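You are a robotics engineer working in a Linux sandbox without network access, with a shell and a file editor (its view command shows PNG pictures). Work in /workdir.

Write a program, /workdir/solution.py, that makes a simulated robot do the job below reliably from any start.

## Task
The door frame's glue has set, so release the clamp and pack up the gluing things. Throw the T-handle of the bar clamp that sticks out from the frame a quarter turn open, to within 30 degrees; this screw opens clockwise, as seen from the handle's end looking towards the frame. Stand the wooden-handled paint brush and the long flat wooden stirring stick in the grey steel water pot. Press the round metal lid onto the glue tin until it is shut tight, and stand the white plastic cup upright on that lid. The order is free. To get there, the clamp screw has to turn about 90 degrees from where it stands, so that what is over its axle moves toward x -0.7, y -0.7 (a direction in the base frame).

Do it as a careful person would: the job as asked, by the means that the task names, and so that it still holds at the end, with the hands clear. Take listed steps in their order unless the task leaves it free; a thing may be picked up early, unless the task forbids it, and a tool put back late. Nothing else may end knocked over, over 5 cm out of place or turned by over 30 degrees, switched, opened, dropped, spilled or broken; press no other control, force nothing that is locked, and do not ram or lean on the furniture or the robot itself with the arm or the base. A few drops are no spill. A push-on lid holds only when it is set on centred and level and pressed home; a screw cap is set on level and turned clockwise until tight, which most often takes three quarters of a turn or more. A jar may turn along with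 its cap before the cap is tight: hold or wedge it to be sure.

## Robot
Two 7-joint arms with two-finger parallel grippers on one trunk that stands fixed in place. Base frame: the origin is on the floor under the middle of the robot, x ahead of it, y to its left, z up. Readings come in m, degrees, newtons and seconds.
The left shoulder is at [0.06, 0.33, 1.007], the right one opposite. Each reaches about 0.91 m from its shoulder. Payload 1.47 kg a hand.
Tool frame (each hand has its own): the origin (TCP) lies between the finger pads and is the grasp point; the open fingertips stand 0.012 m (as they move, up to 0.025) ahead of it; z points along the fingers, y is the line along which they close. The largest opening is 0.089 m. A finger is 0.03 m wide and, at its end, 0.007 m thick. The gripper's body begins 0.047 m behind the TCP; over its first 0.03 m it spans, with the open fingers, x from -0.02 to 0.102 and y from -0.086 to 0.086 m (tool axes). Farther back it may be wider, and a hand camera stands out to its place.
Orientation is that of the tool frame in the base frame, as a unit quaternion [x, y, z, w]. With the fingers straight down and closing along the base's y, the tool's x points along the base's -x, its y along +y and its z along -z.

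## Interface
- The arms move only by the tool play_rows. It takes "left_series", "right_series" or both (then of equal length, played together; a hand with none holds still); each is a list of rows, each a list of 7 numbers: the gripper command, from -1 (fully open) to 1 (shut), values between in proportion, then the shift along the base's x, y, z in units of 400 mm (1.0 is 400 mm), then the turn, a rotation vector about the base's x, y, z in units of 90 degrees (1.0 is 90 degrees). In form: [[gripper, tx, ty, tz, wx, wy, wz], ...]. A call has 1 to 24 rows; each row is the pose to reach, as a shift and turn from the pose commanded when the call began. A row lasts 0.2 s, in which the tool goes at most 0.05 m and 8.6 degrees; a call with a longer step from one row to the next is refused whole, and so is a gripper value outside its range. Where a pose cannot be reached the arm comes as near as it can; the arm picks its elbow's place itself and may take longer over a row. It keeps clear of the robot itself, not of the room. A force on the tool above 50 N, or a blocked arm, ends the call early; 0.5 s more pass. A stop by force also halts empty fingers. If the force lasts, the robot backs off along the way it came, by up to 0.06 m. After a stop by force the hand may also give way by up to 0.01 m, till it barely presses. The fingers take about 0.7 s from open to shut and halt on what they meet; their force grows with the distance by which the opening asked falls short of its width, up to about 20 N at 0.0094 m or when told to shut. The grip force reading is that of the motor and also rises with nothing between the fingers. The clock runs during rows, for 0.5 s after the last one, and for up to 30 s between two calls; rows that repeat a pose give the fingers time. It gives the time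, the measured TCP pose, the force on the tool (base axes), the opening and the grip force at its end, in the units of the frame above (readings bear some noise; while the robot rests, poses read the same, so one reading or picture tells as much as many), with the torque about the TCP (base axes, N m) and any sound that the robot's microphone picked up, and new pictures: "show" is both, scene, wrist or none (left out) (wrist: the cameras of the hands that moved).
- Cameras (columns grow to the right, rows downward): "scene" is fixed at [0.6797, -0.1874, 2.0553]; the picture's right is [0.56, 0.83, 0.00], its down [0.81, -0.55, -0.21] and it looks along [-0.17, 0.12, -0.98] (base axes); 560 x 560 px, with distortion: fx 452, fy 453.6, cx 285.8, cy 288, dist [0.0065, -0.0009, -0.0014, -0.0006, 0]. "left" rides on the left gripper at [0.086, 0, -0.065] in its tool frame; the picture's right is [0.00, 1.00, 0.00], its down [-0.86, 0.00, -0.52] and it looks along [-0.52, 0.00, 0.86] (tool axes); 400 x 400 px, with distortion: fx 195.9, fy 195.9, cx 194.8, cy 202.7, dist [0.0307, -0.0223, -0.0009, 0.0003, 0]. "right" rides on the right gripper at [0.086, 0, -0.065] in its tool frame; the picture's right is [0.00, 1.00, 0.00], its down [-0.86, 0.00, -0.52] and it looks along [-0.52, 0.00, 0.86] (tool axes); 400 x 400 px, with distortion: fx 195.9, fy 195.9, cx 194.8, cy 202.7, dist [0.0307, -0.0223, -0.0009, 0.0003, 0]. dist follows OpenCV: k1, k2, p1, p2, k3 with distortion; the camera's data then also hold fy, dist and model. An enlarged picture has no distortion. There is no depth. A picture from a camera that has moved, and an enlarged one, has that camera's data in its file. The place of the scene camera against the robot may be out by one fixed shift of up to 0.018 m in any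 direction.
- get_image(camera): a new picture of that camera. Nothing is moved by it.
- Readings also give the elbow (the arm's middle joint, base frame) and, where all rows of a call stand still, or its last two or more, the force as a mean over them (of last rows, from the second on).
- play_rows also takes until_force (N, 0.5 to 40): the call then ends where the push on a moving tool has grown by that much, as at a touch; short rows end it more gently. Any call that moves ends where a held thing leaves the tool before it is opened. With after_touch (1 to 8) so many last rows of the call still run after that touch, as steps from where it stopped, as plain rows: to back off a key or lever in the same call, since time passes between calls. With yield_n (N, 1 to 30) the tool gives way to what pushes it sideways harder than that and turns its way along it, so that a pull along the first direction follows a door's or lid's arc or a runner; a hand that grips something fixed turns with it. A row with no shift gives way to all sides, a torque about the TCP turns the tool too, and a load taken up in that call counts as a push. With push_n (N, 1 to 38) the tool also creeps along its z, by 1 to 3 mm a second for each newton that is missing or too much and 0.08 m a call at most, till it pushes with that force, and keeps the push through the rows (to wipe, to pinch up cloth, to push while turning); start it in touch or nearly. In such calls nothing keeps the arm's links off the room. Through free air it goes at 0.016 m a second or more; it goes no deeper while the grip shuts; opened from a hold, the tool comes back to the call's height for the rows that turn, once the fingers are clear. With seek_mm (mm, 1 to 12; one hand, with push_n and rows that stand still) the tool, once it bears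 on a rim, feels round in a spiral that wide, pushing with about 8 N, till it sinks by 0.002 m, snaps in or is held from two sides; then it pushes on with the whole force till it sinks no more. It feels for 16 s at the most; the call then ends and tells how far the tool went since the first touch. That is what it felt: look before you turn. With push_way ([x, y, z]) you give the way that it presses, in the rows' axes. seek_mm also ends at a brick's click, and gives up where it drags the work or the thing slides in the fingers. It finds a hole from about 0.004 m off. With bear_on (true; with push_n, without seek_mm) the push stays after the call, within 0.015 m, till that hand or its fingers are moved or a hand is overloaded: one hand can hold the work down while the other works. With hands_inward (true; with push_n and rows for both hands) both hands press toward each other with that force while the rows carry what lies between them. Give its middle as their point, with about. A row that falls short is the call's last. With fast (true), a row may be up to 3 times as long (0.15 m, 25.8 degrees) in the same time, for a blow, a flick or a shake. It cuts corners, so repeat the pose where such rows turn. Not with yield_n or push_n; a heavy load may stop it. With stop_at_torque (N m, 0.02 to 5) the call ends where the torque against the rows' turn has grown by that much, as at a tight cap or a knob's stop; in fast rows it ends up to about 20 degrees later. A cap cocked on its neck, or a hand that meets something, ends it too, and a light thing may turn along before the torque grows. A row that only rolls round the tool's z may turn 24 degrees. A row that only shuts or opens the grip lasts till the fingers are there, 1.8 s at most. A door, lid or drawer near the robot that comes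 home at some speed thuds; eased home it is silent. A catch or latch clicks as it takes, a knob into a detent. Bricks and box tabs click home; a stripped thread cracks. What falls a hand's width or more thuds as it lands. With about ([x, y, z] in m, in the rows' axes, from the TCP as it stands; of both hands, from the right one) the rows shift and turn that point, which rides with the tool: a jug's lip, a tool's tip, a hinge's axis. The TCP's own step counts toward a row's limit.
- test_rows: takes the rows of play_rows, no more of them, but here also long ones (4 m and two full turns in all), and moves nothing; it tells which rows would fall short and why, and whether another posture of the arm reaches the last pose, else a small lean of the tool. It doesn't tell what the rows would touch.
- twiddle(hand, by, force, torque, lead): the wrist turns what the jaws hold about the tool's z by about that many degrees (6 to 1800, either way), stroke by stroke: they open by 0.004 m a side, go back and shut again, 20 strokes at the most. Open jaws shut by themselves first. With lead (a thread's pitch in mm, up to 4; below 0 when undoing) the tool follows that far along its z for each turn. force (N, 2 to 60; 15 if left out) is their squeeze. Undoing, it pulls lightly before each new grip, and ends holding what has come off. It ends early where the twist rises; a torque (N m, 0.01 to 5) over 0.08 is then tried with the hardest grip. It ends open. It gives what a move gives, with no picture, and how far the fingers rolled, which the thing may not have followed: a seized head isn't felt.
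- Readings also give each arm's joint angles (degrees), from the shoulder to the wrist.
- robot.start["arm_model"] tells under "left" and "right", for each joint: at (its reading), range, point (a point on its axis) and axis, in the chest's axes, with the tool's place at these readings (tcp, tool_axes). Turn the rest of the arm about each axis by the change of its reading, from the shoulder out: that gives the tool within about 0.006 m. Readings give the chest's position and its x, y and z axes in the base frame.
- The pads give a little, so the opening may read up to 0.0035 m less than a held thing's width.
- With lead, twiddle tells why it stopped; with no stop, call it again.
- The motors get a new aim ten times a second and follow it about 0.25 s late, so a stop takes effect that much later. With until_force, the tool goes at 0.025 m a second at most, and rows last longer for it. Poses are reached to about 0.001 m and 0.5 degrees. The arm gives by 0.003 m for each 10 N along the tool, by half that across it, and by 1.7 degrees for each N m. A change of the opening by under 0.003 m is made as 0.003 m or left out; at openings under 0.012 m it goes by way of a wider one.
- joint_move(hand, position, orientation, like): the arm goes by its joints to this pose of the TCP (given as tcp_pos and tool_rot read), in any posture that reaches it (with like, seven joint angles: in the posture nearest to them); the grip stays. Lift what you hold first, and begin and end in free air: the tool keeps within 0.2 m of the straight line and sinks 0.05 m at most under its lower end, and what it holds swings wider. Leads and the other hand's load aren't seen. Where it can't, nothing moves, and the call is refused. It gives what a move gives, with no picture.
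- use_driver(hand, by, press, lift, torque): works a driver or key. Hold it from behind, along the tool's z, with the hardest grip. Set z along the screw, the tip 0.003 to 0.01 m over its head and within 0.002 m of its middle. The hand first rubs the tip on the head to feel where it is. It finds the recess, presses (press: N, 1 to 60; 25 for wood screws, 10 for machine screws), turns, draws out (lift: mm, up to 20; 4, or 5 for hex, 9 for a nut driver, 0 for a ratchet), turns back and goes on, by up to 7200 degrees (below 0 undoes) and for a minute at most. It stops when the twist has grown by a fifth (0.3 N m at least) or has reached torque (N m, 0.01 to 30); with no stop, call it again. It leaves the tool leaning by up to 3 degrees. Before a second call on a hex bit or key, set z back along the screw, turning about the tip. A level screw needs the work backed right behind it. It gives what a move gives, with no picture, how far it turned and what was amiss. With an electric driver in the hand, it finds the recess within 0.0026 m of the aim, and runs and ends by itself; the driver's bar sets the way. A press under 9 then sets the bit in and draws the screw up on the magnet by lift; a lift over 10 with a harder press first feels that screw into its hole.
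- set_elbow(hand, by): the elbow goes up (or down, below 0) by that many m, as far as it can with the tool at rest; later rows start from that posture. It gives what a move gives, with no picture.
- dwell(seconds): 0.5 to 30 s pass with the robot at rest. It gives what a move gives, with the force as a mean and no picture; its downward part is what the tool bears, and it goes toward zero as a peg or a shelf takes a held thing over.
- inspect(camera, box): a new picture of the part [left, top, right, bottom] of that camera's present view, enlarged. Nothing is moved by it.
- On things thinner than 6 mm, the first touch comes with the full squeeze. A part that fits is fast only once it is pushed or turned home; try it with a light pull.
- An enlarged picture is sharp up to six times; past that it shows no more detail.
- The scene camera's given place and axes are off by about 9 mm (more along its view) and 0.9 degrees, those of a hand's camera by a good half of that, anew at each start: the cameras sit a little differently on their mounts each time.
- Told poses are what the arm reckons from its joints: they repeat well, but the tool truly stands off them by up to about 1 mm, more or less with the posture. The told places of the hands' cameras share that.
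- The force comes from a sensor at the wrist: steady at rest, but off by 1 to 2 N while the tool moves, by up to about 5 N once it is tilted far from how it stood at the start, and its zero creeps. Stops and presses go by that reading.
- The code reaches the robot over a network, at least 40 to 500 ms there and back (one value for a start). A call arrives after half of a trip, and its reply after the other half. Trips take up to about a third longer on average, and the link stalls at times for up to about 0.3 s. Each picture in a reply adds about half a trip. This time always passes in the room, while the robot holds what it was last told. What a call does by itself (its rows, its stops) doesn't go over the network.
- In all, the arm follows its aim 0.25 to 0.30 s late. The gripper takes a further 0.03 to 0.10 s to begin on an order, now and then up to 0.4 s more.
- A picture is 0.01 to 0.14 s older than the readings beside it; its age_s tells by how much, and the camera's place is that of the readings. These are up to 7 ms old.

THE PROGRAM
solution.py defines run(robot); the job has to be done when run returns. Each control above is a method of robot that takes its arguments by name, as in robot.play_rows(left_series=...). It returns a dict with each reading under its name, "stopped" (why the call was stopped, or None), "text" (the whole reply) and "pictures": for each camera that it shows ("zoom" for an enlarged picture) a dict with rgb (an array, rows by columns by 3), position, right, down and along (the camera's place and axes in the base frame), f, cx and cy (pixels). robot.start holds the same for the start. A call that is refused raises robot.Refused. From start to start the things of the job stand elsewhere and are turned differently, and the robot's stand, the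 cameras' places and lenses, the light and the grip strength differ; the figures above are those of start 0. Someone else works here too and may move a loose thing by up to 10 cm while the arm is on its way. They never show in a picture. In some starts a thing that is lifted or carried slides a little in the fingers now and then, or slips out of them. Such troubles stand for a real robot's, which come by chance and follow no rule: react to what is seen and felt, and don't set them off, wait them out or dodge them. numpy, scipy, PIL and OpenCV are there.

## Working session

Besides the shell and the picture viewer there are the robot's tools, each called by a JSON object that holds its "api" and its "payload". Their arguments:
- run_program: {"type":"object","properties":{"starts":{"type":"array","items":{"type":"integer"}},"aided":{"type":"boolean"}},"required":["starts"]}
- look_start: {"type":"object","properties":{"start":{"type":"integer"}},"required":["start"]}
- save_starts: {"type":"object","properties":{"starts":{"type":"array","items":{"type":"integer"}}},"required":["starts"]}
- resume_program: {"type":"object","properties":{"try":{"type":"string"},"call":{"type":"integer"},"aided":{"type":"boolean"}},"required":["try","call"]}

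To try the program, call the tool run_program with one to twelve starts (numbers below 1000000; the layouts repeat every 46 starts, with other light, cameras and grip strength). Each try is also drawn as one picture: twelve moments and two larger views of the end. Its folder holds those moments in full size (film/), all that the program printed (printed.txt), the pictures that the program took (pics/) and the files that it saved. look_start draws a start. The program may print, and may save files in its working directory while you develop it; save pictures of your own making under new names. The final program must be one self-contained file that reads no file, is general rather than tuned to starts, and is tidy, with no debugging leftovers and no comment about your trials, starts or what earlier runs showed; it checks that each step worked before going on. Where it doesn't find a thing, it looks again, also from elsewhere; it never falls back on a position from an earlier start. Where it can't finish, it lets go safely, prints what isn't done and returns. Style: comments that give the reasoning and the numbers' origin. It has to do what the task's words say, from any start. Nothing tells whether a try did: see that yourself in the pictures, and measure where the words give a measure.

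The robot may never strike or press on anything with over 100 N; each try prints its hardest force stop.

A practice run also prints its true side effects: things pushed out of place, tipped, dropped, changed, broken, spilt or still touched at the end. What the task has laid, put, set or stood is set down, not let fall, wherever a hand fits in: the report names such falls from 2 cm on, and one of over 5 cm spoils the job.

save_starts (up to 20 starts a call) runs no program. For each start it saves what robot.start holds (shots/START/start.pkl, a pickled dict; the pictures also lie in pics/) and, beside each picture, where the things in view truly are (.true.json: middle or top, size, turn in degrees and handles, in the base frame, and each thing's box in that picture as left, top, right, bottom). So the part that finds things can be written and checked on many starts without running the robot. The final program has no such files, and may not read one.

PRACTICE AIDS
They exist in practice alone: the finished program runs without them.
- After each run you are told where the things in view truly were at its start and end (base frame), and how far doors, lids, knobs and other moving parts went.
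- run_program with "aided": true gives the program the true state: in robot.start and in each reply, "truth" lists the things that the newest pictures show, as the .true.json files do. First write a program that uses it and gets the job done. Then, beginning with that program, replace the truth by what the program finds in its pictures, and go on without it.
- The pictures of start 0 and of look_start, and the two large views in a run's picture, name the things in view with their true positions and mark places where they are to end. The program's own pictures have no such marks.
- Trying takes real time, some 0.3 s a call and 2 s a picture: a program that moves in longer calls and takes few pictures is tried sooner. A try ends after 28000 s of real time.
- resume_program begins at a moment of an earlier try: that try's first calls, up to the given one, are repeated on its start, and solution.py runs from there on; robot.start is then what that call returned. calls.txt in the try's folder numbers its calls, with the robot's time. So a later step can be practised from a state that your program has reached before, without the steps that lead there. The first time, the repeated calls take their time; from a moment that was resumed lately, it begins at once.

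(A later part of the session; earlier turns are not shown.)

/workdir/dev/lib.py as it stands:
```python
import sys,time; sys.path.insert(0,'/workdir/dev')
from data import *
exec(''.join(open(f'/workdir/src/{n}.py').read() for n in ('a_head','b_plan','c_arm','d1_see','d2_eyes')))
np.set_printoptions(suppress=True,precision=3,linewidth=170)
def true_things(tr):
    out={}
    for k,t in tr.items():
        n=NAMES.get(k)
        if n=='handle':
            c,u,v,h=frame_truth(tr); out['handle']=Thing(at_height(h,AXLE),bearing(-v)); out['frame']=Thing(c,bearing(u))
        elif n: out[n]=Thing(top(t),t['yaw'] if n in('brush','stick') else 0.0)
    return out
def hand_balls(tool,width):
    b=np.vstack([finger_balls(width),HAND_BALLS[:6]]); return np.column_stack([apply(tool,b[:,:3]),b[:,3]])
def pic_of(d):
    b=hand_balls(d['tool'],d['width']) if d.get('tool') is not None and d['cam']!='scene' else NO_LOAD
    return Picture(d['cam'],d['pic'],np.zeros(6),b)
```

{"api": "run_program", "payload": {"starts": [218,191,192,204,206,220,224,189,216,184,197,229], "aided": true}}

```text
start 218: the program ran to its end; ended at 365 s after 294 calls; force stops 0; side effects: none; picture: runs/024_start218/film.png
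truly, at the start (base frame, m): clamp screw middle [0.577, -0.172, 0.824], turned to -0.0 degrees (shut -5400.0, open 1980.0); paint brush middle [0.15, -0.71, 0.808], turned 90.0 degrees; brush water pot middle [0.067, -0.778, 0.847], turned 80.0 degrees; glue tin middle [0.279, -0.587, 0.869], turned 5.0 degrees; stirring stick middle [0.278, -0.929, 0.804], turned 34.0 degrees; glue cup middle [0.437, -0.722, 0.838], turned 38.0 degrees; tin lid middle [0.41, -0.58, 0.847], turned 0.0 degrees; clamp jaw middle [0.576, -0.433, 0.784], slid to -0.0 (shut -0.06, open 0.022)
truly, at the end (base frame, m): clamp screw middle [0.577, -0.173, 0.824], turned to 89.3 degrees (shut -5400.0, open 1980.0); paint brush middle [0.05, -0.778, 0.914], turned 2.0 degrees; brush water pot middle [0.067, -0.778, 0.847], turned 80.0 degrees; glue tin middle [0.279, -0.587, 0.869], turned 5.0 degrees; stirring stick middle [0.08, -0.821, 0.941], turned -81.0 degrees; glue cup middle [0.279, -0.586, 0.98], turned 38.0 degrees; tin lid middle [0.279, -0.587, 0.938], turned -23.0 degrees; tape measure middle [-0.03, -0.58, 0.833], turned 40.0 degrees; red pencil middle [-0.083, -0.787, 0.803], turned 70.0 degrees; cotton rag middle [-0.248, -0.638, 0.801], its own corners [[-0.347, -0.773, 0.801], [-0.113, -0.729, 0.801], [-0.153, -0.511, 0.801], [-0.386, -0.555, 0.801]], 100% lying open
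truly, parts that move: clamp screw turns from -5400 (shut) to 1980 (open) degrees: -0 at the start, -0 to 89.3 on the way, 89.3 at the end; clamp jaw slides from -60 (shut) to 22 (open) mm: -0 at the start, -0 to 1 on the way, 1 at the end
brush: the brush is not where it was

start 191: the program ran to its end; ended at 349 s after 289 calls; force stops 0; side effects: none; picture: runs/024_start191/film.png
truly, at the start (base frame, m): clamp screw middle [0.495, 0.322, 0.824], turned to -0.0 degrees (shut -5400.0, open 1980.0); paint brush middle [0.638, -0.466, 0.808], turned 126.0 degrees; brush water pot middle [0.501, -0.49, 0.847], turned -42.0 degrees; glue tin middle [0.502, -0.266, 0.869], turned -49.0 degrees; stirring stick middle [0.922, -0.458, 0.804], turned 56.0 degrees; glue cup middle [0.897, -0.286, 0.838], turned -82.0 degrees; tin lid middle [0.665, -0.085, 0.847], turned 45.0 degrees; tape measure middle [0.354, -0.396, 0.833], turned 85.0 degrees; clamp jaw middle [0.678, 0.137, 0.784], slid to -0.0 (shut -0.06, open 0.022)
truly, at the end (base frame, m): clamp screw middle [0.496, 0.321, 0.824], turned to 90.6 degrees (shut -5400.0, open 1980.0); paint brush middle [0.509, -0.51, 0.908], turned 112.0 degrees; brush water pot middle [0.502, -0.491, 0.847], turned -43.0 degrees; glue tin middle [0.502, -0.266, 0.869], turned -49.0 degrees; stirring stick middle [0.511, -0.51, 0.948], turned 115.0 degrees; glue cup middle [0.503, -0.266, 0.98], turned -80.0 degrees; tin lid middle [0.502, -0.266, 0.938], turned 46.0 degrees
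truly, parts that move: clamp screw turns from -5400 (shut) to 1980 (open) degrees: -0 at the start, -0 to 90.6 on the way, 90.6 at the end; clamp jaw slides from -60 (shut) to 22 (open) mm: -0 at the start, -0 to 1 on the way, 1 at the end

start 192: the program ran to its end; ended at 346 s after 283 calls; force stops 0; side effects: none; picture: runs/024_start192/film.png
truly, at the start (base frame, m): clamp screw middle [0.495, 0.322, 0.824], turned to -0.0 degrees (shut -5400.0, open 1980.0); paint brush middle [0.573, -0.334, 0.808], turned -137.0 degrees; brush water pot middle [0.413, -0.279, 0.847], turned 172.0 degrees; glue tin middle [0.537, -0.212, 0.869], turned 45.0 degrees; stirring stick middle [0.778, -0.437, 0.804], turned 157.0 degrees; glue cup middle [0.781, -0.263, 0.838], turned 53.0 degrees; tin lid middle [0.665, -0.085, 0.847], turned 45.0 degrees; tape measure middle [0.354, -0.396, 0.833], turned 85.0 degrees
truly, at the end (base frame, m): clamp screw middle [0.496, 0.321, 0.824], turned to 87.9 degrees (shut -5400.0, open 1980.0); paint brush middle [0.402, -0.26, 0.908], turned -60.0 degrees; brush water pot middle [0.413, -0.279, 0.847], turned 172.0 degrees; glue tin middle [0.537, -0.212, 0.869], turned 45.0 degrees; stirring stick middle [0.373, -0.284, 0.943], turned 168.0 degrees; glue cup middle [0.537, -0.218, 0.98], turned 50.0 degrees; tin lid middle [0.537, -0.212, 0.938], turned 44.0 degrees
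truly, parts that move: clamp screw turns from -5400 (shut) to 1980 (open) degrees: -0 at the start, -0 to 87.9 on the way, 87.9 at the end; clamp jaw slides from -60 (shut) to 22 (open) mm: -0 at the start, -0 to 1 on the way, 1 at the end
brush: the brush has been moved

start 204: the program ran to its end; ended at 334 s after 285 calls; force stops 0; side effects: none; picture: runs/024_start204/film.png
truly, at the start (base frame, m): clamp screw middle [0.495, 0.322, 0.824], turned to -0.0 degrees (shut -5400.0, open 1980.0); paint brush middle [0.625, -0.414, 0.808], turned 172.0 degrees; brush water pot middle [0.407, -0.303, 0.847], turned -6.0 degrees; glue tin middle [0.544, -0.189, 0.869], turned -137.0 degrees; stirring stick middle [0.757, -0.304, 0.804], turned 135.0 degrees; glue cup middle [0.848, -0.28, 0.838], turned -2.0 degrees; tin lid middle [0.665, -0.085, 0.847], turned 45.0 degrees; tape measure middle [0.354, -0.396, 0.833], turned 85.0 degrees; red pencil middle [0.463, -0.58, 0.803], turned 115.0 degrees
truly, at the end (base frame, m): clamp screw middle [0.496, 0.321, 0.824], turned to 89.7 degrees (shut -5400.0, open 1980.0); paint brush middle [0.419, -0.322, 0.908], turned 123.0 degrees; brush water pot middle [0.407, -0.304, 0.847], turned -6.0 degrees; glue tin middle [0.544, -0.189, 0.869], turned -137.0 degrees; stirring stick middle [0.424, -0.316, 0.948], turned -48.0 degrees; glue cup middle [0.545, -0.189, 0.98], turned -1.0 degrees; tin lid middle [0.544, -0.189, 0.938], turned 44.0 degrees
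truly, parts that move: clamp screw turns from -5400 (shut) to 1980 (open) degrees: -0 at the start, -0 to 89.7 on the way, 89.7 at the end; clamp jaw slides from -60 (shut) to 22 (open) mm: -0 at the start, -0 to 1 on the way, 1 at the end

start 206: the program ran to its end; ended at 355 s after 302 calls; force stops 0; side effects: none; picture: runs/024_start206/film.png
truly, at the start (base frame, m): clamp screw middle [0.53, 0.286, 0.824], turned to -0.0 degrees (shut -5400.0, open 1980.0); paint brush middle [0.763, -0.449, 0.808], turned 145.0 degrees; brush water pot middle [0.535, -0.501, 0.847], turned 44.0 degrees; glue tin middle [0.501, -0.296, 0.869], turned 166.0 degrees; stirring stick middle [0.764, -0.298, 0.804], turned -41.0 degrees; glue cup middle [0.897, -0.304, 0.838], turned -117.0 degrees; tin lid middle [0.7, -0.12, 0.847], turned 45.0 degrees; tape measure middle [0.389, -0.431, 0.833], turned 85.0 degrees
truly, at the end (base frame, m): clamp screw middle [0.531, 0.286, 0.824], turned to 88.2 degrees (shut -5400.0, open 1980.0); paint brush middle [0.724, -0.466, 0.808], turned 177.0 degrees; brush water pot middle [0.535, -0.501, 0.847], turned 44.0 degrees; glue tin middle [0.501, -0.296, 0.869], turned 166.0 degrees; stirring stick middle [0.586, -0.504, 0.934], turned 177.0 degrees; glue cup middle [0.502, -0.296, 0.98], turned -117.0 degrees; tin lid middle [0.501, -0.296, 0.938], turned 47.0 degrees
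truly, parts that move: clamp screw turns from -5400 (shut) to 1980 (open) degrees: -0 at the start, -0 to 88.2 on the way, 88.2 at the end; clamp jaw slides from -60 (shut) to 22 (open) mm: -0 at the start, -0 to 1 on the way, 1 at the end
brush: no way within reach
brush: no way within reach
brush: no way within reach
brush: no way within reach
brush: no way to stand the brush in the pot
brush: no way to stand the brush in the pot
brush: no way to stand the brush in the pot
brush: no way to stand the brush in the pot
Not done: stand the brush in the pot.

start 220: the program ran to its end; ended at 439 s after 285 calls; force stops 0; side effects: none; picture: runs/024_start220/film.png
truly, at the start (base frame, m): clamp screw middle [0.495, 0.322, 0.824], turned to -0.0 degrees (shut -5400.0, open 1980.0); paint brush middle [0.626, -0.296, 0.808], turned 25.0 degrees; brush water pot middle [0.513, -0.505, 0.847], turned -29.0 degrees; glue tin middle [0.486, -0.166, 0.869], turned -32.0 degrees; stirring stick middle [0.831, -0.366, 0.804], turned 92.0 degrees; glue cup middle [0.774, -0.154, 0.838], turned 63.0 degrees; tin lid middle [0.665, -0.085, 0.847], turned 45.0 degrees; tape measure middle [0.354, -0.396, 0.833], turned 85.0 degrees
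truly, at the end (base frame, m): clamp screw middle [0.496, 0.321, 0.824], turned to 89.4 degrees (shut -5400.0, open 1980.0); paint brush middle [0.517, -0.526, 0.908], turned 99.0 degrees; brush water pot middle [0.513, -0.505, 0.847], turned -29.0 degrees; glue tin middle [0.486, -0.166, 0.869], turned -32.0 degrees; stirring stick middle [0.552, -0.515, 0.943], turned -34.0 degrees; glue cup middle [0.487, -0.167, 0.98], turned 64.0 degrees; tin lid middle [0.486, -0.166, 0.938], turned 47.0 degrees
truly, parts that move: clamp screw turns from -5400 (shut) to 1980 (open) degrees: -0 at the start, -0 to 89.4 on the way, 89.4 at the end; clamp jaw slides from -60 (shut) to 22 (open) mm: -0 at the start, -0 to 1 on the way, 1 at the end

start 224: the program ran to its end; ended at 415 s after 274 calls; force stops 0; side effects: none; picture: runs/024_start224/film.png
truly, at the start (base frame, m): clamp screw middle [0.495, 0.322, 0.824], turned to -0.0 degrees (shut -5400.0, open 1980.0); paint brush middle [0.655, -0.456, 0.808], turned 169.0 degrees; brush water pot middle [0.411, -0.275, 0.847], turned -134.0 degrees; glue tin middle [0.523, -0.198, 0.869], turned 51.0 degrees; stirring stick middle [0.751, -0.321, 0.804], turned -47.0 degrees; glue cup middle [0.784, -0.183, 0.838], turned -24.0 degrees; tin lid middle [0.665, -0.085, 0.847], turned 45.0 degrees; tape measure middle [0.354, -0.396, 0.833], turned 85.0 degrees
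truly, at the end (base frame, m): clamp screw middle [0.496, 0.321, 0.824], turned to 89.3 degrees (shut -5400.0, open 1980.0); paint brush middle [0.399, -0.257, 0.908], turned -58.0 degrees; brush water pot middle [0.41, -0.275, 0.847], turned -134.0 degrees; glue tin middle [0.523, -0.198, 0.869], turned 51.0 degrees; stirring stick middle [0.398, -0.257, 0.948], turned -56.0 degrees; glue cup middle [0.524, -0.199, 0.98], turned -24.0 degrees; tin lid middle [0.523, -0.198, 0.938], turned 48.0 degrees
truly, parts that move: clamp screw turns from -5400 (shut) to 1980 (open) degrees: -0 at the start, -0 to 89.3 on the way, 89.3 at the end; clamp jaw slides from -60 (shut) to 22 (open) mm: -0 at the start, -0 to 1 on the way, 1 at the end

start 189: the program ran to its end; ended at 446 s after 303 calls; force stops 0; side effects: none; picture: runs/024_start189/film.png
truly, at the start (base frame, m): clamp screw middle [0.495, 0.251, 0.824], turned to -0.0 degrees (shut -5400.0, open 1980.0); paint brush middle [0.573, -0.431, 0.808], turned 135.0 degrees; brush water pot middle [0.649, -0.379, 0.847], turned -21.0 degrees; glue tin middle [0.534, -0.219, 0.869], turned 128.0 degrees; stirring stick middle [0.781, -0.605, 0.804], turned 77.0 degrees; glue cup middle [0.911, -0.359, 0.838], turned -114.0 degrees; tin lid middle [0.665, -0.156, 0.847], turned 45.0 degrees; tape measure middle [0.354, -0.467, 0.833], turned 85.0 degrees
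truly, at the end (base frame, m): clamp screw middle [0.496, 0.25, 0.824], turned to 85.9 degrees (shut -5400.0, open 1980.0); paint brush middle [0.788, -0.719, 0.808], turned -167.0 degrees; brush water pot middle [0.649, -0.379, 0.847], turned -21.0 degrees; glue tin middle [0.534, -0.219, 0.869], turned 128.0 degrees; stirring stick middle [0.619, -0.42, 0.935], turned -128.0 degrees; glue cup middle [0.536, -0.219, 0.98], turned -115.0 degrees; tin lid middle [0.534, -0.219, 0.938], turned 44.0 degrees
truly, parts that move: clamp screw turns from -5400 (shut) to 1980 (open) degrees: -0 at the start, -0 to 85.9 on the way, 85.9 at the end; clamp jaw slides from -60 (shut) to 22 (open) mm: -0 at the start, -0 to 1 on the way, 1 at the end
brush: right arm: stopped (right hand): the held thing left the tool; the commanded pose is now the measured o
brush: no way within reach
brush: no way within reach
brush: no way within reach
brush: no way to stand the brush in the pot
brush: no way to stand the brush in the pot
brush: no way to stand the brush in the pot
brush: no way to stand the brush in the pot
Not done: stand the brush in the pot.

start 216: the program ran to its end; ended at 354 s after 282 calls; force stops 0; side effects: none; picture: runs/024_start216/film.png
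truly, at the start (base frame, m): clamp screw middle [0.495, 0.322, 0.824], turned to -0.0 degrees (shut -5400.0, open 1980.0); paint brush middle [0.503, -0.173, 0.808], turned -2.0 degrees; brush water pot middle [0.514, -0.418, 0.847], turned -96.0 degrees; glue tin middle [0.65, -0.284, 0.869], turned -121.0 degrees; stirring stick middle [0.813, -0.444, 0.804], turned -69.0 degrees; glue cup middle [0.812, -0.193, 0.838], turned 78.0 degrees; tin lid middle [0.665, -0.085, 0.847], turned 45.0 degrees; tape measure middle [0.354, -0.396, 0.833], turned 85.0 degrees
truly, at the end (base frame, m): clamp screw middle [0.496, 0.321, 0.824], turned to 89.2 degrees (shut -5400.0, open 1980.0); paint brush middle [0.532, -0.406, 0.908], turned -147.0 degrees; brush water pot middle [0.514, -0.418, 0.847], turned -96.0 degrees; glue tin middle [0.65, -0.284, 0.869], turned -121.0 degrees; stirring stick middle [0.53, -0.405, 0.948], turned -141.0 degrees; glue cup middle [0.651, -0.284, 0.98], turned 77.0 degrees; tin lid middle [0.65, -0.284, 0.938], turned 45.0 degrees
truly, parts that move: clamp screw turns from -5400 (shut) to 1980 (open) degrees: -0 at the start, -0 to 89.2 on the way, 89.2 at the end; clamp jaw slides from -60 (shut) to 22 (open) mm: -0 at the start, -0 to 1 on the way, 1 at the end

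start 184: the program ran to its end; ended at 323 s after 262 calls; force stops 0; side effects: none; picture: runs/024_start184/film.png
truly, at the start (base frame, m): clamp screw middle [0.495, 0.322, 0.824], turned to -0.0 degrees (shut -5400.0, open 1980.0); paint brush middle [0.546, -0.461, 0.808], turned -53.0 degrees; brush water pot middle [0.38, -0.27, 0.847], turned -37.0 degrees; glue tin middle [0.551, -0.158, 0.869], turned 52.0 degrees; stirring stick middle [0.785, -0.437, 0.804], turned 176.0 degrees; glue cup middle [0.773, -0.154, 0.838], turned 52.0 degrees; tin lid middle [0.665, -0.085, 0.847], turned 45.0 degrees; tape measure middle [0.354, -0.396, 0.833], turned 85.0 degrees
truly, at the end (base frame, m): clamp screw middle [0.496, 0.321, 0.824], turned to 89.2 degrees (shut -5400.0, open 1980.0); paint brush middle [0.381, -0.291, 0.908], turned 92.0 degrees; brush water pot middle [0.38, -0.27, 0.847], turned -37.0 degrees; glue tin middle [0.551, -0.157, 0.869], turned 52.0 degrees; stirring stick middle [0.418, -0.285, 0.943], turned -41.0 degrees; glue cup middle [0.551, -0.158, 0.98], turned 53.0 degrees; tin lid middle [0.551, -0.157, 0.938], turned 44.0 degrees
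truly, parts that move: clamp screw turns from -5400 (shut) to 1980 (open) degrees: -0 at the start, -0 to 89.2 on the way, 89.2 at the end; clamp jaw slides from -60 (shut) to 22 (open) mm: -0 at the start, -0 to 1 on the way, 1 at the end

start 197: the program ran to its end; ended at 342 s after 306 calls; force stops 0; side effects: none; picture: runs/024_start197/film.png
truly, at the start (base frame, m): clamp screw middle [0.627, -0.172, 0.824], turned to -0.0 degrees (shut -5400.0, open 1980.0); paint brush middle [0.045, -0.806, 0.808], turned 92.0 degrees; brush water pot middle [0.149, -0.512, 0.847], turned -107.0 degrees; glue tin middle [0.202, -0.65, 0.869], turned -10.0 degrees; stirring stick middle [0.335, -0.917, 0.804], turned -133.0 degrees; glue cup middle [0.48, -0.721, 0.838], turned -24.0 degrees; tin lid middle [0.46, -0.58, 0.847], turned 0.0 degrees
truly, at the end (base frame, m): clamp screw middle [0.627, -0.173, 0.824], turned to 87.1 degrees (shut -5400.0, open 1980.0); paint brush middle [0.128, -0.511, 0.908], turned -4.0 degrees; brush water pot middle [0.149, -0.512, 0.847], turned -107.0 degrees; glue tin middle [0.202, -0.65, 0.869], turned -10.0 degrees; stirring stick middle [0.128, -0.51, 0.948], turned -4.0 degrees; glue cup middle [0.201, -0.649, 0.98], turned -23.0 degrees; tin lid middle [0.202, -0.65, 0.938], turned -41.0 degrees; tape measure middle [0.02, -0.58, 0.833], turned 40.0 degrees; cotton rag middle [-0.198, -0.638, 0.801], its own corners [[-0.297, -0.773, 0.801], [-0.063, -0.729, 0.801], [-0.103, -0.511, 0.801], [-0.336, -0.555, 0.801]], 100% lying open; red pencil middle [-0.033, -0.787, 0.803], turned 70.0 degrees
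truly, parts that move: clamp screw turns from -5400 (shut) to 1980 (open) degrees: -0 at the start, -0 to 87.1 on the way, 87.1 at the end; clamp jaw slides from -60 (shut) to 22 (open) mm: -0 at the start, -0 to 1 on the way, 1 at the end
brush: right arm: stopped in row 6 (right hand): the held thing left the tool; the commanded pose is now the m
brush: no way within reach

start 229: the program ran to its end; ended at 383 s after 317 calls; force stops 0; side effects: none; picture: runs/024_start229/film.png
truly, at the start (base frame, m): clamp screw middle [0.495, 0.322, 0.824], turned to -0.0 degrees (shut -5400.0, open 1980.0); paint brush middle [0.716, -0.281, 0.808], turned -145.0 degrees; brush water pot middle [0.522, -0.426, 0.847], turned 56.0 degrees; glue tin middle [0.447, -0.214, 0.869], turned -52.0 degrees; stirring stick middle [0.732, -0.517, 0.804], turned 39.0 degrees; glue cup middle [0.867, -0.297, 0.838], turned -44.0 degrees; tin lid middle [0.665, -0.085, 0.847], turned 45.0 degrees; tape measure middle [0.354, -0.396, 0.833], turned 85.0 degrees; clamp jaw middle [0.678, 0.137, 0.784], slid to -0.0 (shut -0.06, open 0.022)
truly, at the end (base frame, m): clamp screw middle [0.496, 0.321, 0.824], turned to 90.0 degrees (shut -5400.0, open 1980.0); paint brush middle [0.526, -0.406, 0.908], turned -99.0 degrees; brush water pot middle [0.523, -0.426, 0.847], turned 56.0 degrees; glue tin middle [0.447, -0.214, 0.869], turned -52.0 degrees; stirring stick middle [0.529, -0.406, 0.948], turned -101.0 degrees; glue cup middle [0.448, -0.213, 0.98], turned -44.0 degrees; tin lid middle [0.447, -0.214, 0.938], turned 50.0 degrees
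truly, parts that move: clamp screw turns from -5400 (shut) to 1980 (open) degrees: -0 at the start, -0 to 90 on the way, 90 at the end; clamp jaw slides from -60 (shut) to 22 (open) mm: -0 at the start, -0 to 1 on the way, 1 at the end
stick: the stick is not where it was
stick: right arm: stopped in row 5 (right hand): the held thing left the tool; the commanded pose is now the m
```

```bash
cd /workdir; for s in 206 189; do echo == $s; grep -v " err .* s 0.[5-9][0-9]$\| err .* s 1.00$" runs/024_start$s/log.txt | cut -c1-210 | tail -n +12 | awk '/survey \[.cup., .handle., .lid.\]/{p=1} p' | head -48; grep "survey hidden" runs/024_start$s/log.txt; done
```

```text
== 206
survey ['cup', 'handle', 'lid'] []
stroke brush
    begin side  right (6, -105, 15) 6.4
  #205(204) MOVED paint brush [ 0.763 -0.449  0.808] -> [ 0.724 -0.466  0.808] rel [-0.043  0.014  0.008] -> [-0.003  0.064  0.02 ] tilt 0 yaw 177.0 w 0.0196
stroke brush
brush: no way within reach
survey ['cup', 'handle', 'lid'] []
stroke brush
brush: no way within reach
survey ['cup', 'handle', 'lid'] []
stroke brush
brush: no way within reach
survey ['cup', 'handle', 'lid'] []
stroke brush
brush: no way within reach
survey ['cup', 'handle', 'lid'] []
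    begin side  right (1, -0.07, 15) 2.06
    held stick changed prior [ 0.7649 -0.2972  0.9141] new [ 0.7616 -0.2938  0.9119] true [0.764, -0.298, 0.914] w 0.0204
    begin side  right 180 0.99
    held stick same prior [ 0.4752 -0.5004  1.1017] new [ 0.4752 -0.5004  1.1017] true [0.474, -0.5, 1.098] w 0.0204
    held stick changed prior [ 0.5356 -0.4999  0.9578] new [ 0.5322 -0.4989  0.9527] true [0.534, -0.5, 0.955] w 0.0204
  #268(267) MOVED stirring stick [ 0.55  -0.5    0.957] -> [ 0.586 -0.504  0.934] rel [ 0.062 -0.001  0.041] -> [ 0.069 -0.004  0.084] tilt 58 yaw 177.0 w 0.0452
    stands stick True
survey ['cup', 'handle', 'lid', 'stick'] []
brush: no way to stand the brush in the pot
    stands stick True
survey ['cup', 'handle', 'lid', 'stick'] []
brush: no way to stand the brush in the pot
    stands stick True
survey ['cup', 'handle', 'lid', 'stick'] []
brush: no way to stand the brush in the pot
    stands stick True
survey ['cup', 'handle', 'lid', 'stick'] []
brush: no way to stand the brush in the pot
    stands stick True
survey ['cup', 'handle', 'lid', 'stick'] []
Not done: stand the brush in the pot.
survey hidden [(array([ 1.068, -0.726]), array([0.01 , 0.008]), 0.865), (array([ 1.02 , -0.778]), array([0.03 , 0.015]), 0.865)]
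== 189
survey ['cup', 'handle', 'lid'] []
stroke stick
    begin side  right (7, -105, 30) 2.47
    #201 right stick err 7.9 0.0 0.0 az -0.6 s 0.80 WRONG
    #203 right stick err 8.7 -0.3 0.0 az -0.6 s 0.80 WRONG
  #207(206) MOVED stirring stick [ 0.781 -0.605  0.804] -> [ 0.706 -0.604  0.804] rel [-0.026  0.017  0.015] -> [-0.033 -0.036  0.013] tilt 0 yaw 70.0 w 0.02
    begin side  right (1, -0.06, 30) 2.33
    held brush same prior [ 0.5408 -0.4314  0.9183] new [ 0.5408 -0.4314  0.9183] true [0.542, -0.431, 0.918] w 0.0288
  #225 joint_move ['stopped (right hand): the held thing left the tool; the commanded pose is now the measured one']
  #225(224) MOVED paint brush [ 0.542 -0.431  0.918] -> [ 0.785 -0.718  0.808] rel [0.044 0.001 0.051] -> [-0.274  0.167  0.195] tilt 177 yaw -171.0 w 0.0
brush: right arm: stopped (right hand): the held thing left the tool; the commanded pose is now the measured one
  #228 play_rows ['right hand out of reach, approached as far as the arm can: row 3 (row 3: the arm is stretched; short by 0.004 m and 0.0 degrees)']
    stands brush True(na) False
survey ['cup', 'handle', 'lid'] []
stroke brush
brush: no way within reach
survey ['cup', 'handle', 'lid'] []
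stroke brush
brush: no way within reach
survey ['cup', 'handle', 'lid'] []
stroke brush
brush: no way within reach
survey ['cup', 'handle', 'lid'] []
    begin side  right (-1, -0.035, 15) 2.98
  #263(262) MOVED paint brush [ 0.785 -0.718  0.808] -> [ 0.788 -0.719  0.808] rel [ 0.108 -0.115  0.051] -> [ 0.098 -0.118  0.089] tilt 179 yaw -167.0 w 0.0195
    held stick same prior [ 0.6843 -0.5811  0.914 ] new [ 0.6843 -0.5811  0.914 ] true [0.684, -0.583, 0.914] w 0.0195
    begin side  right 240 0.39
    held stick same prior [ 0.6168 -0.4307  1.1015] new [ 0.6168 -0.4307  1.1015] true [0.617, -0.432, 1.098] w 0.0192
    held stick same prior [ 0.6475 -0.3791  0.9586] new [ 0.6475 -0.3791  0.9586] true [0.647, -0.381, 0.955] w 0.0192
  #280(279) MOVED stirring stick [ 0.648 -0.379  0.955] -> [ 0.639 -0.376  0.954] rel [ 0.033 -0.001  0.034] -> [0.034 0.009 0.033] tilt 89 yaw 142.0 w 0.0451
  #281(280) MOVED stirring stick [ 0.639 -0.376  0.954] -> [ 0.619 -0.42   0.935] rel [0.034 0.009 0.033] -> [0.079 0.004 0.098] tilt 121 yaw -128.0 w 0.0451
    stands stick True
survey ['cup', 'handle', 'lid', 'stick'] []
brush: no way to stand the brush in the pot
    stands stick True
survey ['cup', 'handle', 'lid', 'stick'] []
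brush: no way to stand the brush in the pot
    stands stick True
survey ['cup', 'handle', 'lid', 'stick'] []
brush: no way to stand the brush in the pot
    stands stick True
survey ['cup', 'handle', 'lid', 'stick'] []
brush: no way to stand the brush in the pot
    stands stick True
survey ['cup', 'handle', 'lid', 'stick'] []
Not done: stand the brush in the pot.
survey hidden [(array([ 1.06 , -0.643]), array([0.008, 0.01 ]), 0.865)]
```

View /workdir/runs/024_start206/film.png

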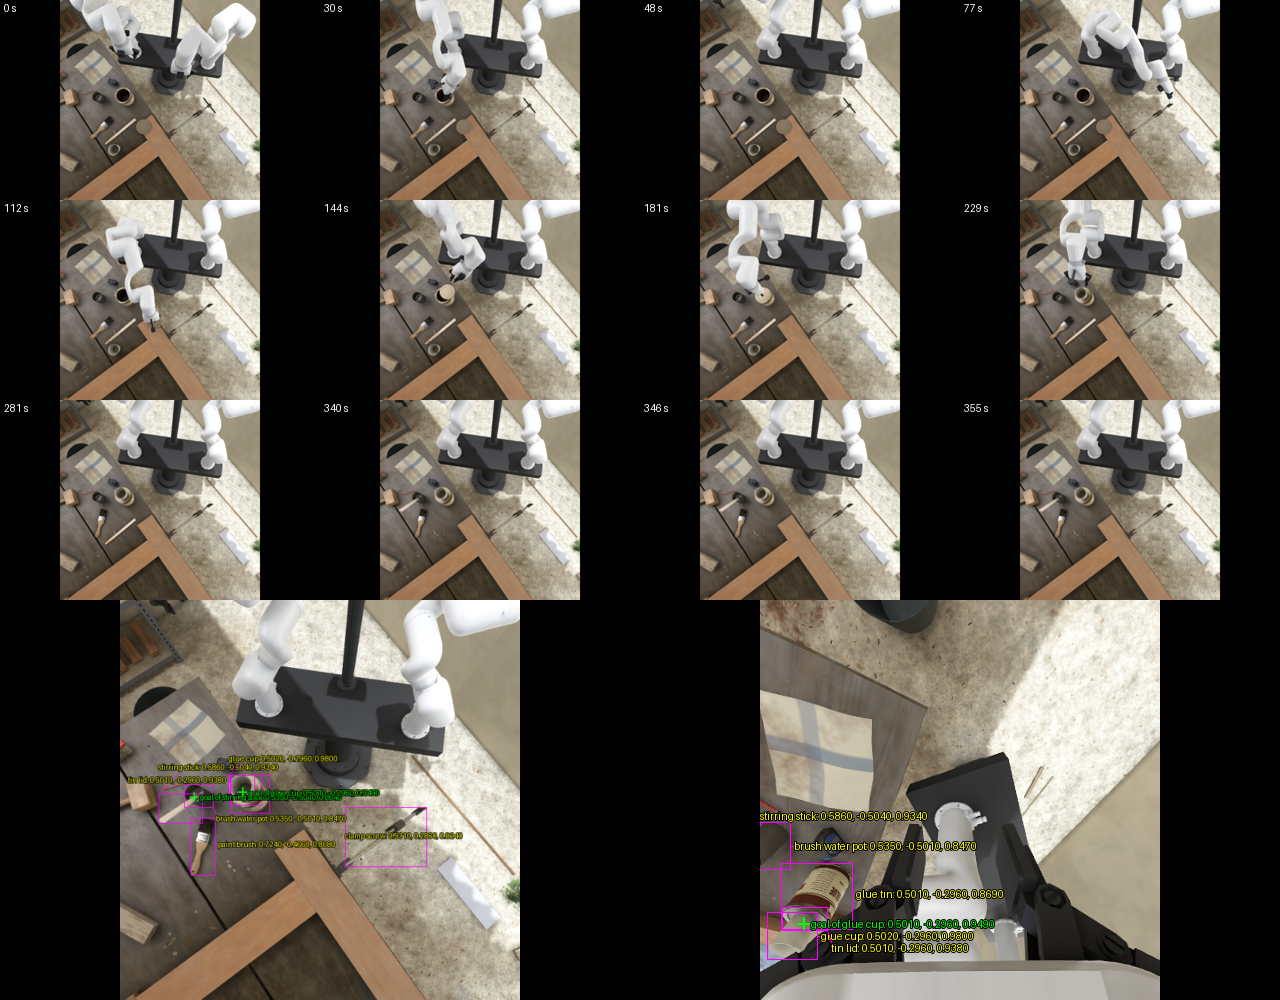

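```bash
cd /workdir; sed -n 218,230p runs/024_start189/calls.txt | cut -c1-260; echo; grep -n "joint_move" runs/024_start184/calls.txt | head -3 | cut -c1-250; grep -h "left the tool" runs/0{17,18,19,20,21,22,23,24}_*/log.txt 2>/dev/null | grep "#" | cut -c1-90; grep -h -A1 "left the tool" runs/02[234]_*/log.txt | grep MOVED | cut -c1-150
```

```text
218 327.8 s play_rows
219 329.6 s play_rows
220 330.8 s play_rows
221 332.5 s play_rows
222 334.7 s play_rows
223 336.8 s play_rows
224 337.1 s get_image
225 339.5 s joint_move
226 341.1 s play_rows
227 342.8 s play_rows
228 344.4 s play_rows
229 346.5 s joint_move
230 348.8 s joint_move

1:1 1.8 s joint_move
2:2 3.6 s joint_move
3:3 5.4 s joint_move
  #307 play_rows ['stopped in row 6 (right hand): the held thing left the tool; the comman
  #154 play_rows ['stopped in row 7 (right hand): the held thing left the tool; the comman
  #224 play_rows ['stopped in row 5 (right hand): the held thing left the tool; the comman
  #292 play_rows ['heard: thud', 'stopped in row 10 (right hand): the held thing left the 
  #144 play_rows ['stopped in row 6 (right hand): the held thing left the tool; the comman
  #138 play_rows ['stopped in row 5 (right hand): the held thing left the tool; the comman
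  #153 play_rows ['stopped in row 6 (right hand): the held thing left the tool; the comman
  #149 play_rows ['stopped in row 7 (right hand): the held thing left the tool; the comman
  #231 play_rows ['stopped in row 5 (right hand): the held thing left the tool; the comman
  #252 play_rows ['stopped in row 5 (right hand): the held thing left the tool; the comman
  #159 play_rows ['stopped in row 7 (right hand): the held thing left the tool; the comman
  #138 play_rows ['stopped in row 6 (right hand): the held thing left the tool; the comman
  #151 play_rows ['stopped in row 7 (right hand): the held thing left the tool; the comman
  #154 play_rows ['stopped in row 6 (right hand): the held thing left the tool; the comman
  #220 play_rows ['stopped in row 6 (right hand): the held thing left the tool; the comman
  #152 play_rows ['stopped in row 6 (right hand): the held thing left the tool; the comman
  #155 play_rows ['stopped in row 7 (right hand): the held thing left the tool; the comman
  #142 play_rows ['stopped in row 7 (right hand): the held thing left the tool; the comman
  #255 play_rows ['heard: thud', 'stopped in row 5 (right hand): the held thing left the t
  #143 play_rows ['stopped in row 6 (right hand): the held thing left the tool; the comman
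  #225 joint_move ['stopped (right hand): the held thing left the tool; the commanded pose
  #188 play_rows ['stopped in row 6 (right hand): the held thing left the tool; the comman
  #141 play_rows ['stopped in row 6 (right hand): the held thing left the tool; the comman
  #139 play_rows ['stopped in row 7 (right hand): the held thing left the tool; the comman
  #267 play_rows ['stopped in row 5 (right hand): the held thing left the tool; the comman
  #255(254) MOVED stirring stick [ 0.732 -0.518  0.914] -> [ 0.692 -0.458  0.804] rel [ 0.05  -0.001  0.059] -> [-0.03  -0.026  0.194] tilt 0 yaw 26.0
  #225(224) MOVED paint brush [ 0.542 -0.431  0.918] -> [ 0.785 -0.718  0.808] rel [0.044 0.001 0.051] -> [-0.274  0.167  0.195] tilt 177 yaw -171.0 w
  #267(266) MOVED stirring stick [ 0.731 -0.517  0.844] -> [ 0.715 -0.531  0.804] rel [ 0.048 -0.001  0.057] -> [-0.025 -0.     0.141] tilt 0 yaw 38.0
```

```bash
cd /workdir; for s in 197 229 218 192; do echo == $s; grep -v " err .* s 0.[5-9][0-9]$\| err .* s 1.00$\|stands .* True\|held .* same" runs/024_start$s/log.txt | cut -c1-190 | awk '/survey \[.cup., .handle., .lid.\]/{p=1} p' | head -24; done
```

```text
== 197
survey ['cup', 'handle', 'lid'] []
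    begin side  right (1, -0.045, 0) 3.73
  #188 play_rows ['stopped in row 6 (right hand): the held thing left the tool; the commanded pose is now the measured one']
brush: right arm: stopped in row 6 (right hand): the held thing left the tool; the commanded pose is now the measured one
survey ['cup', 'handle', 'lid'] []
    begin side  right (1, -0.045, 0) 3.77
  #204(203) MOVED paint brush [ 0.044 -0.808  0.808] -> [ 0.059 -0.886  0.808] rel [ 0.014 -0.002  0.126] -> [-0.035  0.016  0.057] tilt 0 yaw 88.0 w 0.0497
  #206(205) MOVED paint brush [ 0.059 -0.887  0.808] -> [ 0.062 -0.903  0.808] rel [-0.036  0.016  0.057] -> [-0.081  0.016  0.128] tilt 0 yaw 88.0 w 0.0497
brush: no way within reach
survey ['cup', 'handle', 'lid'] []
stroke brush
    begin side  right (5, -75, 0) 7.07
  #220(220) MOVED wooden wedge [-0.201 -1.225  0.809] -> [-0.252 -1.225  0.809] rel [-0.286  0.267  0.126] -> [-0.335  0.256  0.126] tilt 0 yaw 95.0 w 0.0194
  #221(220) MOVED wooden wedge [-0.252 -1.225  0.809] -> [-0.201 -1.225  0.809] rel [-0.335  0.256  0.126] -> [-0.285  0.268  0.052] tilt 0 yaw 88.0 w 0.0194
  #221(221) MOVED wooden wedge [-0.201 -1.225  0.809] -> [-0.252 -1.225  0.809] rel [-0.285  0.268  0.052] -> [-0.335  0.257  0.052] tilt 0 yaw 95.0 w 0.0194
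  #222(221) MOVED wooden wedge [-0.252 -1.225  0.809] -> [-0.201 -1.225  0.809] rel [-0.335  0.257  0.052] -> [-0.285  0.268  0.052] tilt 0 yaw 88.0 w 0.0194
  #226(225) MOVED paint brush [ 0.062 -0.903  0.808] -> [ 0.159 -0.899  0.808] rel [0.043 0.013 0.017] -> [0.035 0.007 0.019] tilt 0 yaw 87.0 w 0.0194
    begin side  right (1, -0.06, 15) 3.08
  #244(243) MOVED paint brush [ 0.237 -0.822  1.064] -> [ 0.363 -0.653  1.067] rel [0.053 0.    0.035] -> [0.048 0.001 0.039] tilt 25 yaw 58.0 w 0.0284
    begin side  right 0 0.64
    held brush changed prior [ 0.2098 -0.5104  1.061 ] new [ 0.2033 -0.5099  1.0635] true [0.203, -0.511, 1.066] w 0.0284
  #252(251) MOVED paint brush [ 0.149 -0.513  0.947] -> [ 0.15  -0.511  0.914] rel [0.049 0.001 0.04 ] -> [ 0.047 -0.     0.038] tilt 89 yaw 8.0 w 0.0281
  #257(256) MOVED paint brush [ 0.15  -0.512  0.914] -> [ 0.128 -0.511  0.908] rel [0.047 0.001 0.038] -> [0.044 0.    0.061] tilt 69 yaw -4.0 w 0.0443
survey ['brush', 'cup', 'handle', 'lid'] []
== 229
survey ['cup', 'handle', 'lid'] []
    begin side  right (1, -0.045, 0) 4.33
    begin side  right 260 1.49
  #217(216) MOVED paint brush [ 0.525 -0.414  0.915] -> [ 0.526 -0.406  0.908] rel [0.045 0.001 0.017] -> [0.051 0.001 0.026] tilt 69 yaw -98.0 w 0.0457
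    #225 scene pot not seen
survey ['brush', 'cup', 'handle', 'lid'] []
    begin side  right (1, -0.07, 30) 1.06
    #231 right stick err 46.9 1.0 0.0 az 0.1 s 0.71 WRONG
    begin side  right (1, -0.07, 30) 0.63
    #238 right stick not seen
    #242 scene stick not seen
stick: the stick is not where it was
    #251 scene pot not seen
survey ['brush', 'cup', 'handle', 'lid'] []
    begin side  right (1, -0.07, 30) 1.06
  #267 play_rows ['stopped in row 5 (right hand): the held thing left the tool; the commanded pose is now the measured one']
  #267(266) MOVED stirring stick [ 0.731 -0.517  0.844] -> [ 0.715 -0.531  0.804] rel [ 0.048 -0.001  0.057] -> [-0.025 -0.     0.141] tilt 0 yaw 38.0 w 0.0
stick: right arm: stopped in row 5 (right hand): the held thing left the tool; the commanded pose is now the measured one
survey ['brush', 'cup', 'handle', 'lid'] []
    begin side  right (1, -0.07, 0) 2.34
    begin side  right 260 0.86
  #309(308) MOVED stirring stick [ 0.523 -0.429  0.957] -> [ 0.529 -0.406  0.948] rel [ 0.067 -0.     0.02 ] -> [ 0.073 -0.002  0.044] tilt 70 yaw -101.0 w 0.0454
survey ['brush', 'cup', 'handle', 'lid', 'stick'] []
== 218
survey ['cup', 'handle', 'lid'] []
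stroke brush
    begin side  right (6, 105, 15) 8.74
    #188 right brush not seen
    #190 scene brush not seen
brush: the brush is not where it was
survey ['cup', 'handle', 'lid'] []
stroke brush
    begin side  right (5, 75, 30) 9.12
    #203 right brush not seen
  #207(206) MOVED paint brush [ 0.15  -0.71   0.808] -> [ 0.169 -0.714  0.808] rel [-0.039  0.013  0.002] -> [0.01  0.082 0.032] tilt 0 yaw 111.0 w 0.0196
stroke brush
    begin side  right (0, -105, 0) 8.72
    begin side  right (1, -0.06, 0) 3.08
    begin side  right 0 1.69
    held brush changed prior [ 0.1255 -0.7791  1.0606] new [ 0.1249 -0.7786  1.0607] true [0.125, -0.778, 1.065] w 0.0296
  #249(248) MOVED paint brush [ 0.055 -0.779  0.915] -> [ 0.05  -0.778  0.914] rel [ 0.058 -0.     0.017] -> [ 0.059 -0.001  0.022] tilt 85 yaw 1.0 w 0.0451
survey ['brush', 'cup', 'handle', 'lid'] []
    begin side  right (-1, -0.07, 30) 0.99
    begin side  right 0 0.45
  #286(285) MOVED stirring stick [ 0.081 -0.777  0.955] -> [ 0.081 -0.786  0.954] rel [ 0.048 -0.001  0.057] -> [0.048 0.008 0.058] tilt 89 yaw -112.0 w 0.0448
  #287(286) MOVED stirring stick [ 0.081 -0.786  0.954] -> [ 0.08  -0.821  0.941] rel [0.048 0.008 0.058] -> [0.058 0.043 0.176] tilt 107 yaw -81.0 w 0.0448
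survey ['brush', 'cup', 'handle', 'lid', 'stick'] []
== 192
survey ['cup', 'handle', 'lid'] []
stroke brush
    begin side  right (2, 105, 0) 11.61
  #188(187) MOVED paint brush [ 0.573 -0.334  0.808] -> [ 0.584 -0.387  0.808] rel [-0.     0.     0.145] -> [0.036 0.04  0.07 ] tilt 0 yaw -133.0 w 0.0196
brush: the brush has been moved
survey ['cup', 'handle', 'lid'] []
stroke brush
    begin side  right (4, -105, 0) 7.13
  #209(208) MOVED paint brush [ 0.584 -0.387  0.808] -> [ 0.549 -0.38   0.808] rel [ 0.046 -0.012  0.018] -> [0.035 0.006 0.02 ] tilt 0 yaw -165.0 w 0.0196
    begin side  right (1, -0.045, 30) 4.06
    begin side  right 300 0.45
    held brush changed prior [ 0.4139 -0.2786  0.9145] new [ 0.4116 -0.2759  0.912 ] true [0.414, -0.279, 0.914] w 0.0255
  #240(239) MOVED paint brush [ 0.407 -0.269  0.915] -> [ 0.402 -0.26   0.908] rel [0.032 0.001 0.043] -> [0.032 0.001 0.056] tilt 69 yaw -60.0 w 0.0451
survey ['brush', 'cup', 'handle', 'lid'] []
    begin side  right (-1, -0.07, 30) 1.01
    begin side  right 300 0.42
  #277(276) MOVED stirring stick [ 0.416 -0.283  0.957] -> [ 0.373 -0.284  0.943] rel [0.053 0.001 0.058] -> [0.052 0.037 0.083] tilt 73 yaw 168.0 w 0.0448
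survey ['brush', 'cup', 'handle', 'lid', 'stick'] []
```

```bash
cd /workdir; cat dev/show.py | head -30; cat dev/lib2.py; ls runs/024_start229 | grep "L2[34]"; grep -n "#23[0-9]\|#24[0-3]" runs/024_start229/log.txt | cut -c1-150
```

```text
import sys,glob; sys.path.insert(0,'/workdir/dev')
from common import *
fs=[f for a in sys.argv[3:] for f in sorted(glob.glob('/workdir/runs/'+a))]
ims=[]
for f in fs:
    im=pickle.load(open(f,'rb'))['pic']['rgb'] if f.endswith('pkl') else cv2.imread(f)[:,:,::-1]
    n=int(sys.argv[2]); im=cv2.resize(im,(n,n),interpolation=cv2.INTER_AREA).copy(); cv2.putText(im,f.split('_start')[1][:-4],(3,12),0,0.4,(255,255,0)); ims.append(im)
sheet(ims,int(sys.argv[1]),'/workdir/viz/a.png')
from lib import *
from multiprocessing import Pool
CH=Chain(load(0)[0],'right')
class Off(Eyes):
    def __init__(s): super().__init__(None,[])
    def enlarge(s,p,*a): return p
def pic2(d):
    if d['cam']=='scene': b=np.column_stack(CH.balls(np.array(d['q']),d['width']))
    else: b=hand_balls(d['tool'],d['width'])
    return Picture(d['cam'],d['pic'],d['mounts'][d['cam']],b)
def est(d): return {k:Thing(*v) for k,v in d['things'].items()}
L231_right_picture_look.pkl
L235_right_picture_look.pkl
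L236_rightZ_enlarge_confirm.pkl
L237_rightZ_enlarge_confirm.pkl
L238_rightZ_enlarge_confirm.pkl
L239_scene_picture_look.pkl
L240_sceneZ_enlarge_confirm.pkl
L241_sceneZ_enlarge_confirm.pkl
L242_sceneZ_enlarge_confirm.pkl
L247_scene_picture_survey.pkl
L248_sceneZ_enlarge_confirm.pkl
L249_sceneZ_enlarge_confirm.pkl
105:    #231 right stick err 46.9 1.0 0.0 az 0.1 s 0.71 WRONG
107:    #238 right stick not seen
108:    #242 scene stick not seen
```

```bash
cd /workdir; python3 dev/show.py 3 380 "024_start229/L231*" "024_start229/L235*" "024_start229/L239*" "024_start218/L18[5-9]_right_pic*" "024_start218/L189*" "024_start218/L20[0-3]_right_pic*"; sed -n 98,106p runs/024_start229/log.txt | cut -c1-150
```

```text
  #217(216) MOVED paint brush [ 0.525 -0.414  0.915] -> [ 0.526 -0.406  0.908] rel [0.045 0.001 0.017] -> [0.051 0.001 0.026] tilt 69 yaw -98.0 w 0.04
    #222 scene cup err 2.1 0.4 0.0 az 0.0 s 0.79
    #225 scene pot not seen
    stands brush True
    #226 scene stick err 1.7 2.8 0.0 az 0.1 s 0.98
survey ['brush', 'cup', 'handle', 'lid'] []
    begin side  right (1, -0.07, 30) 1.06
    #231 right stick err 46.9 1.0 0.0 az 0.1 s 0.71 WRONG
    begin side  right (1, -0.07, 30) 0.63
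```

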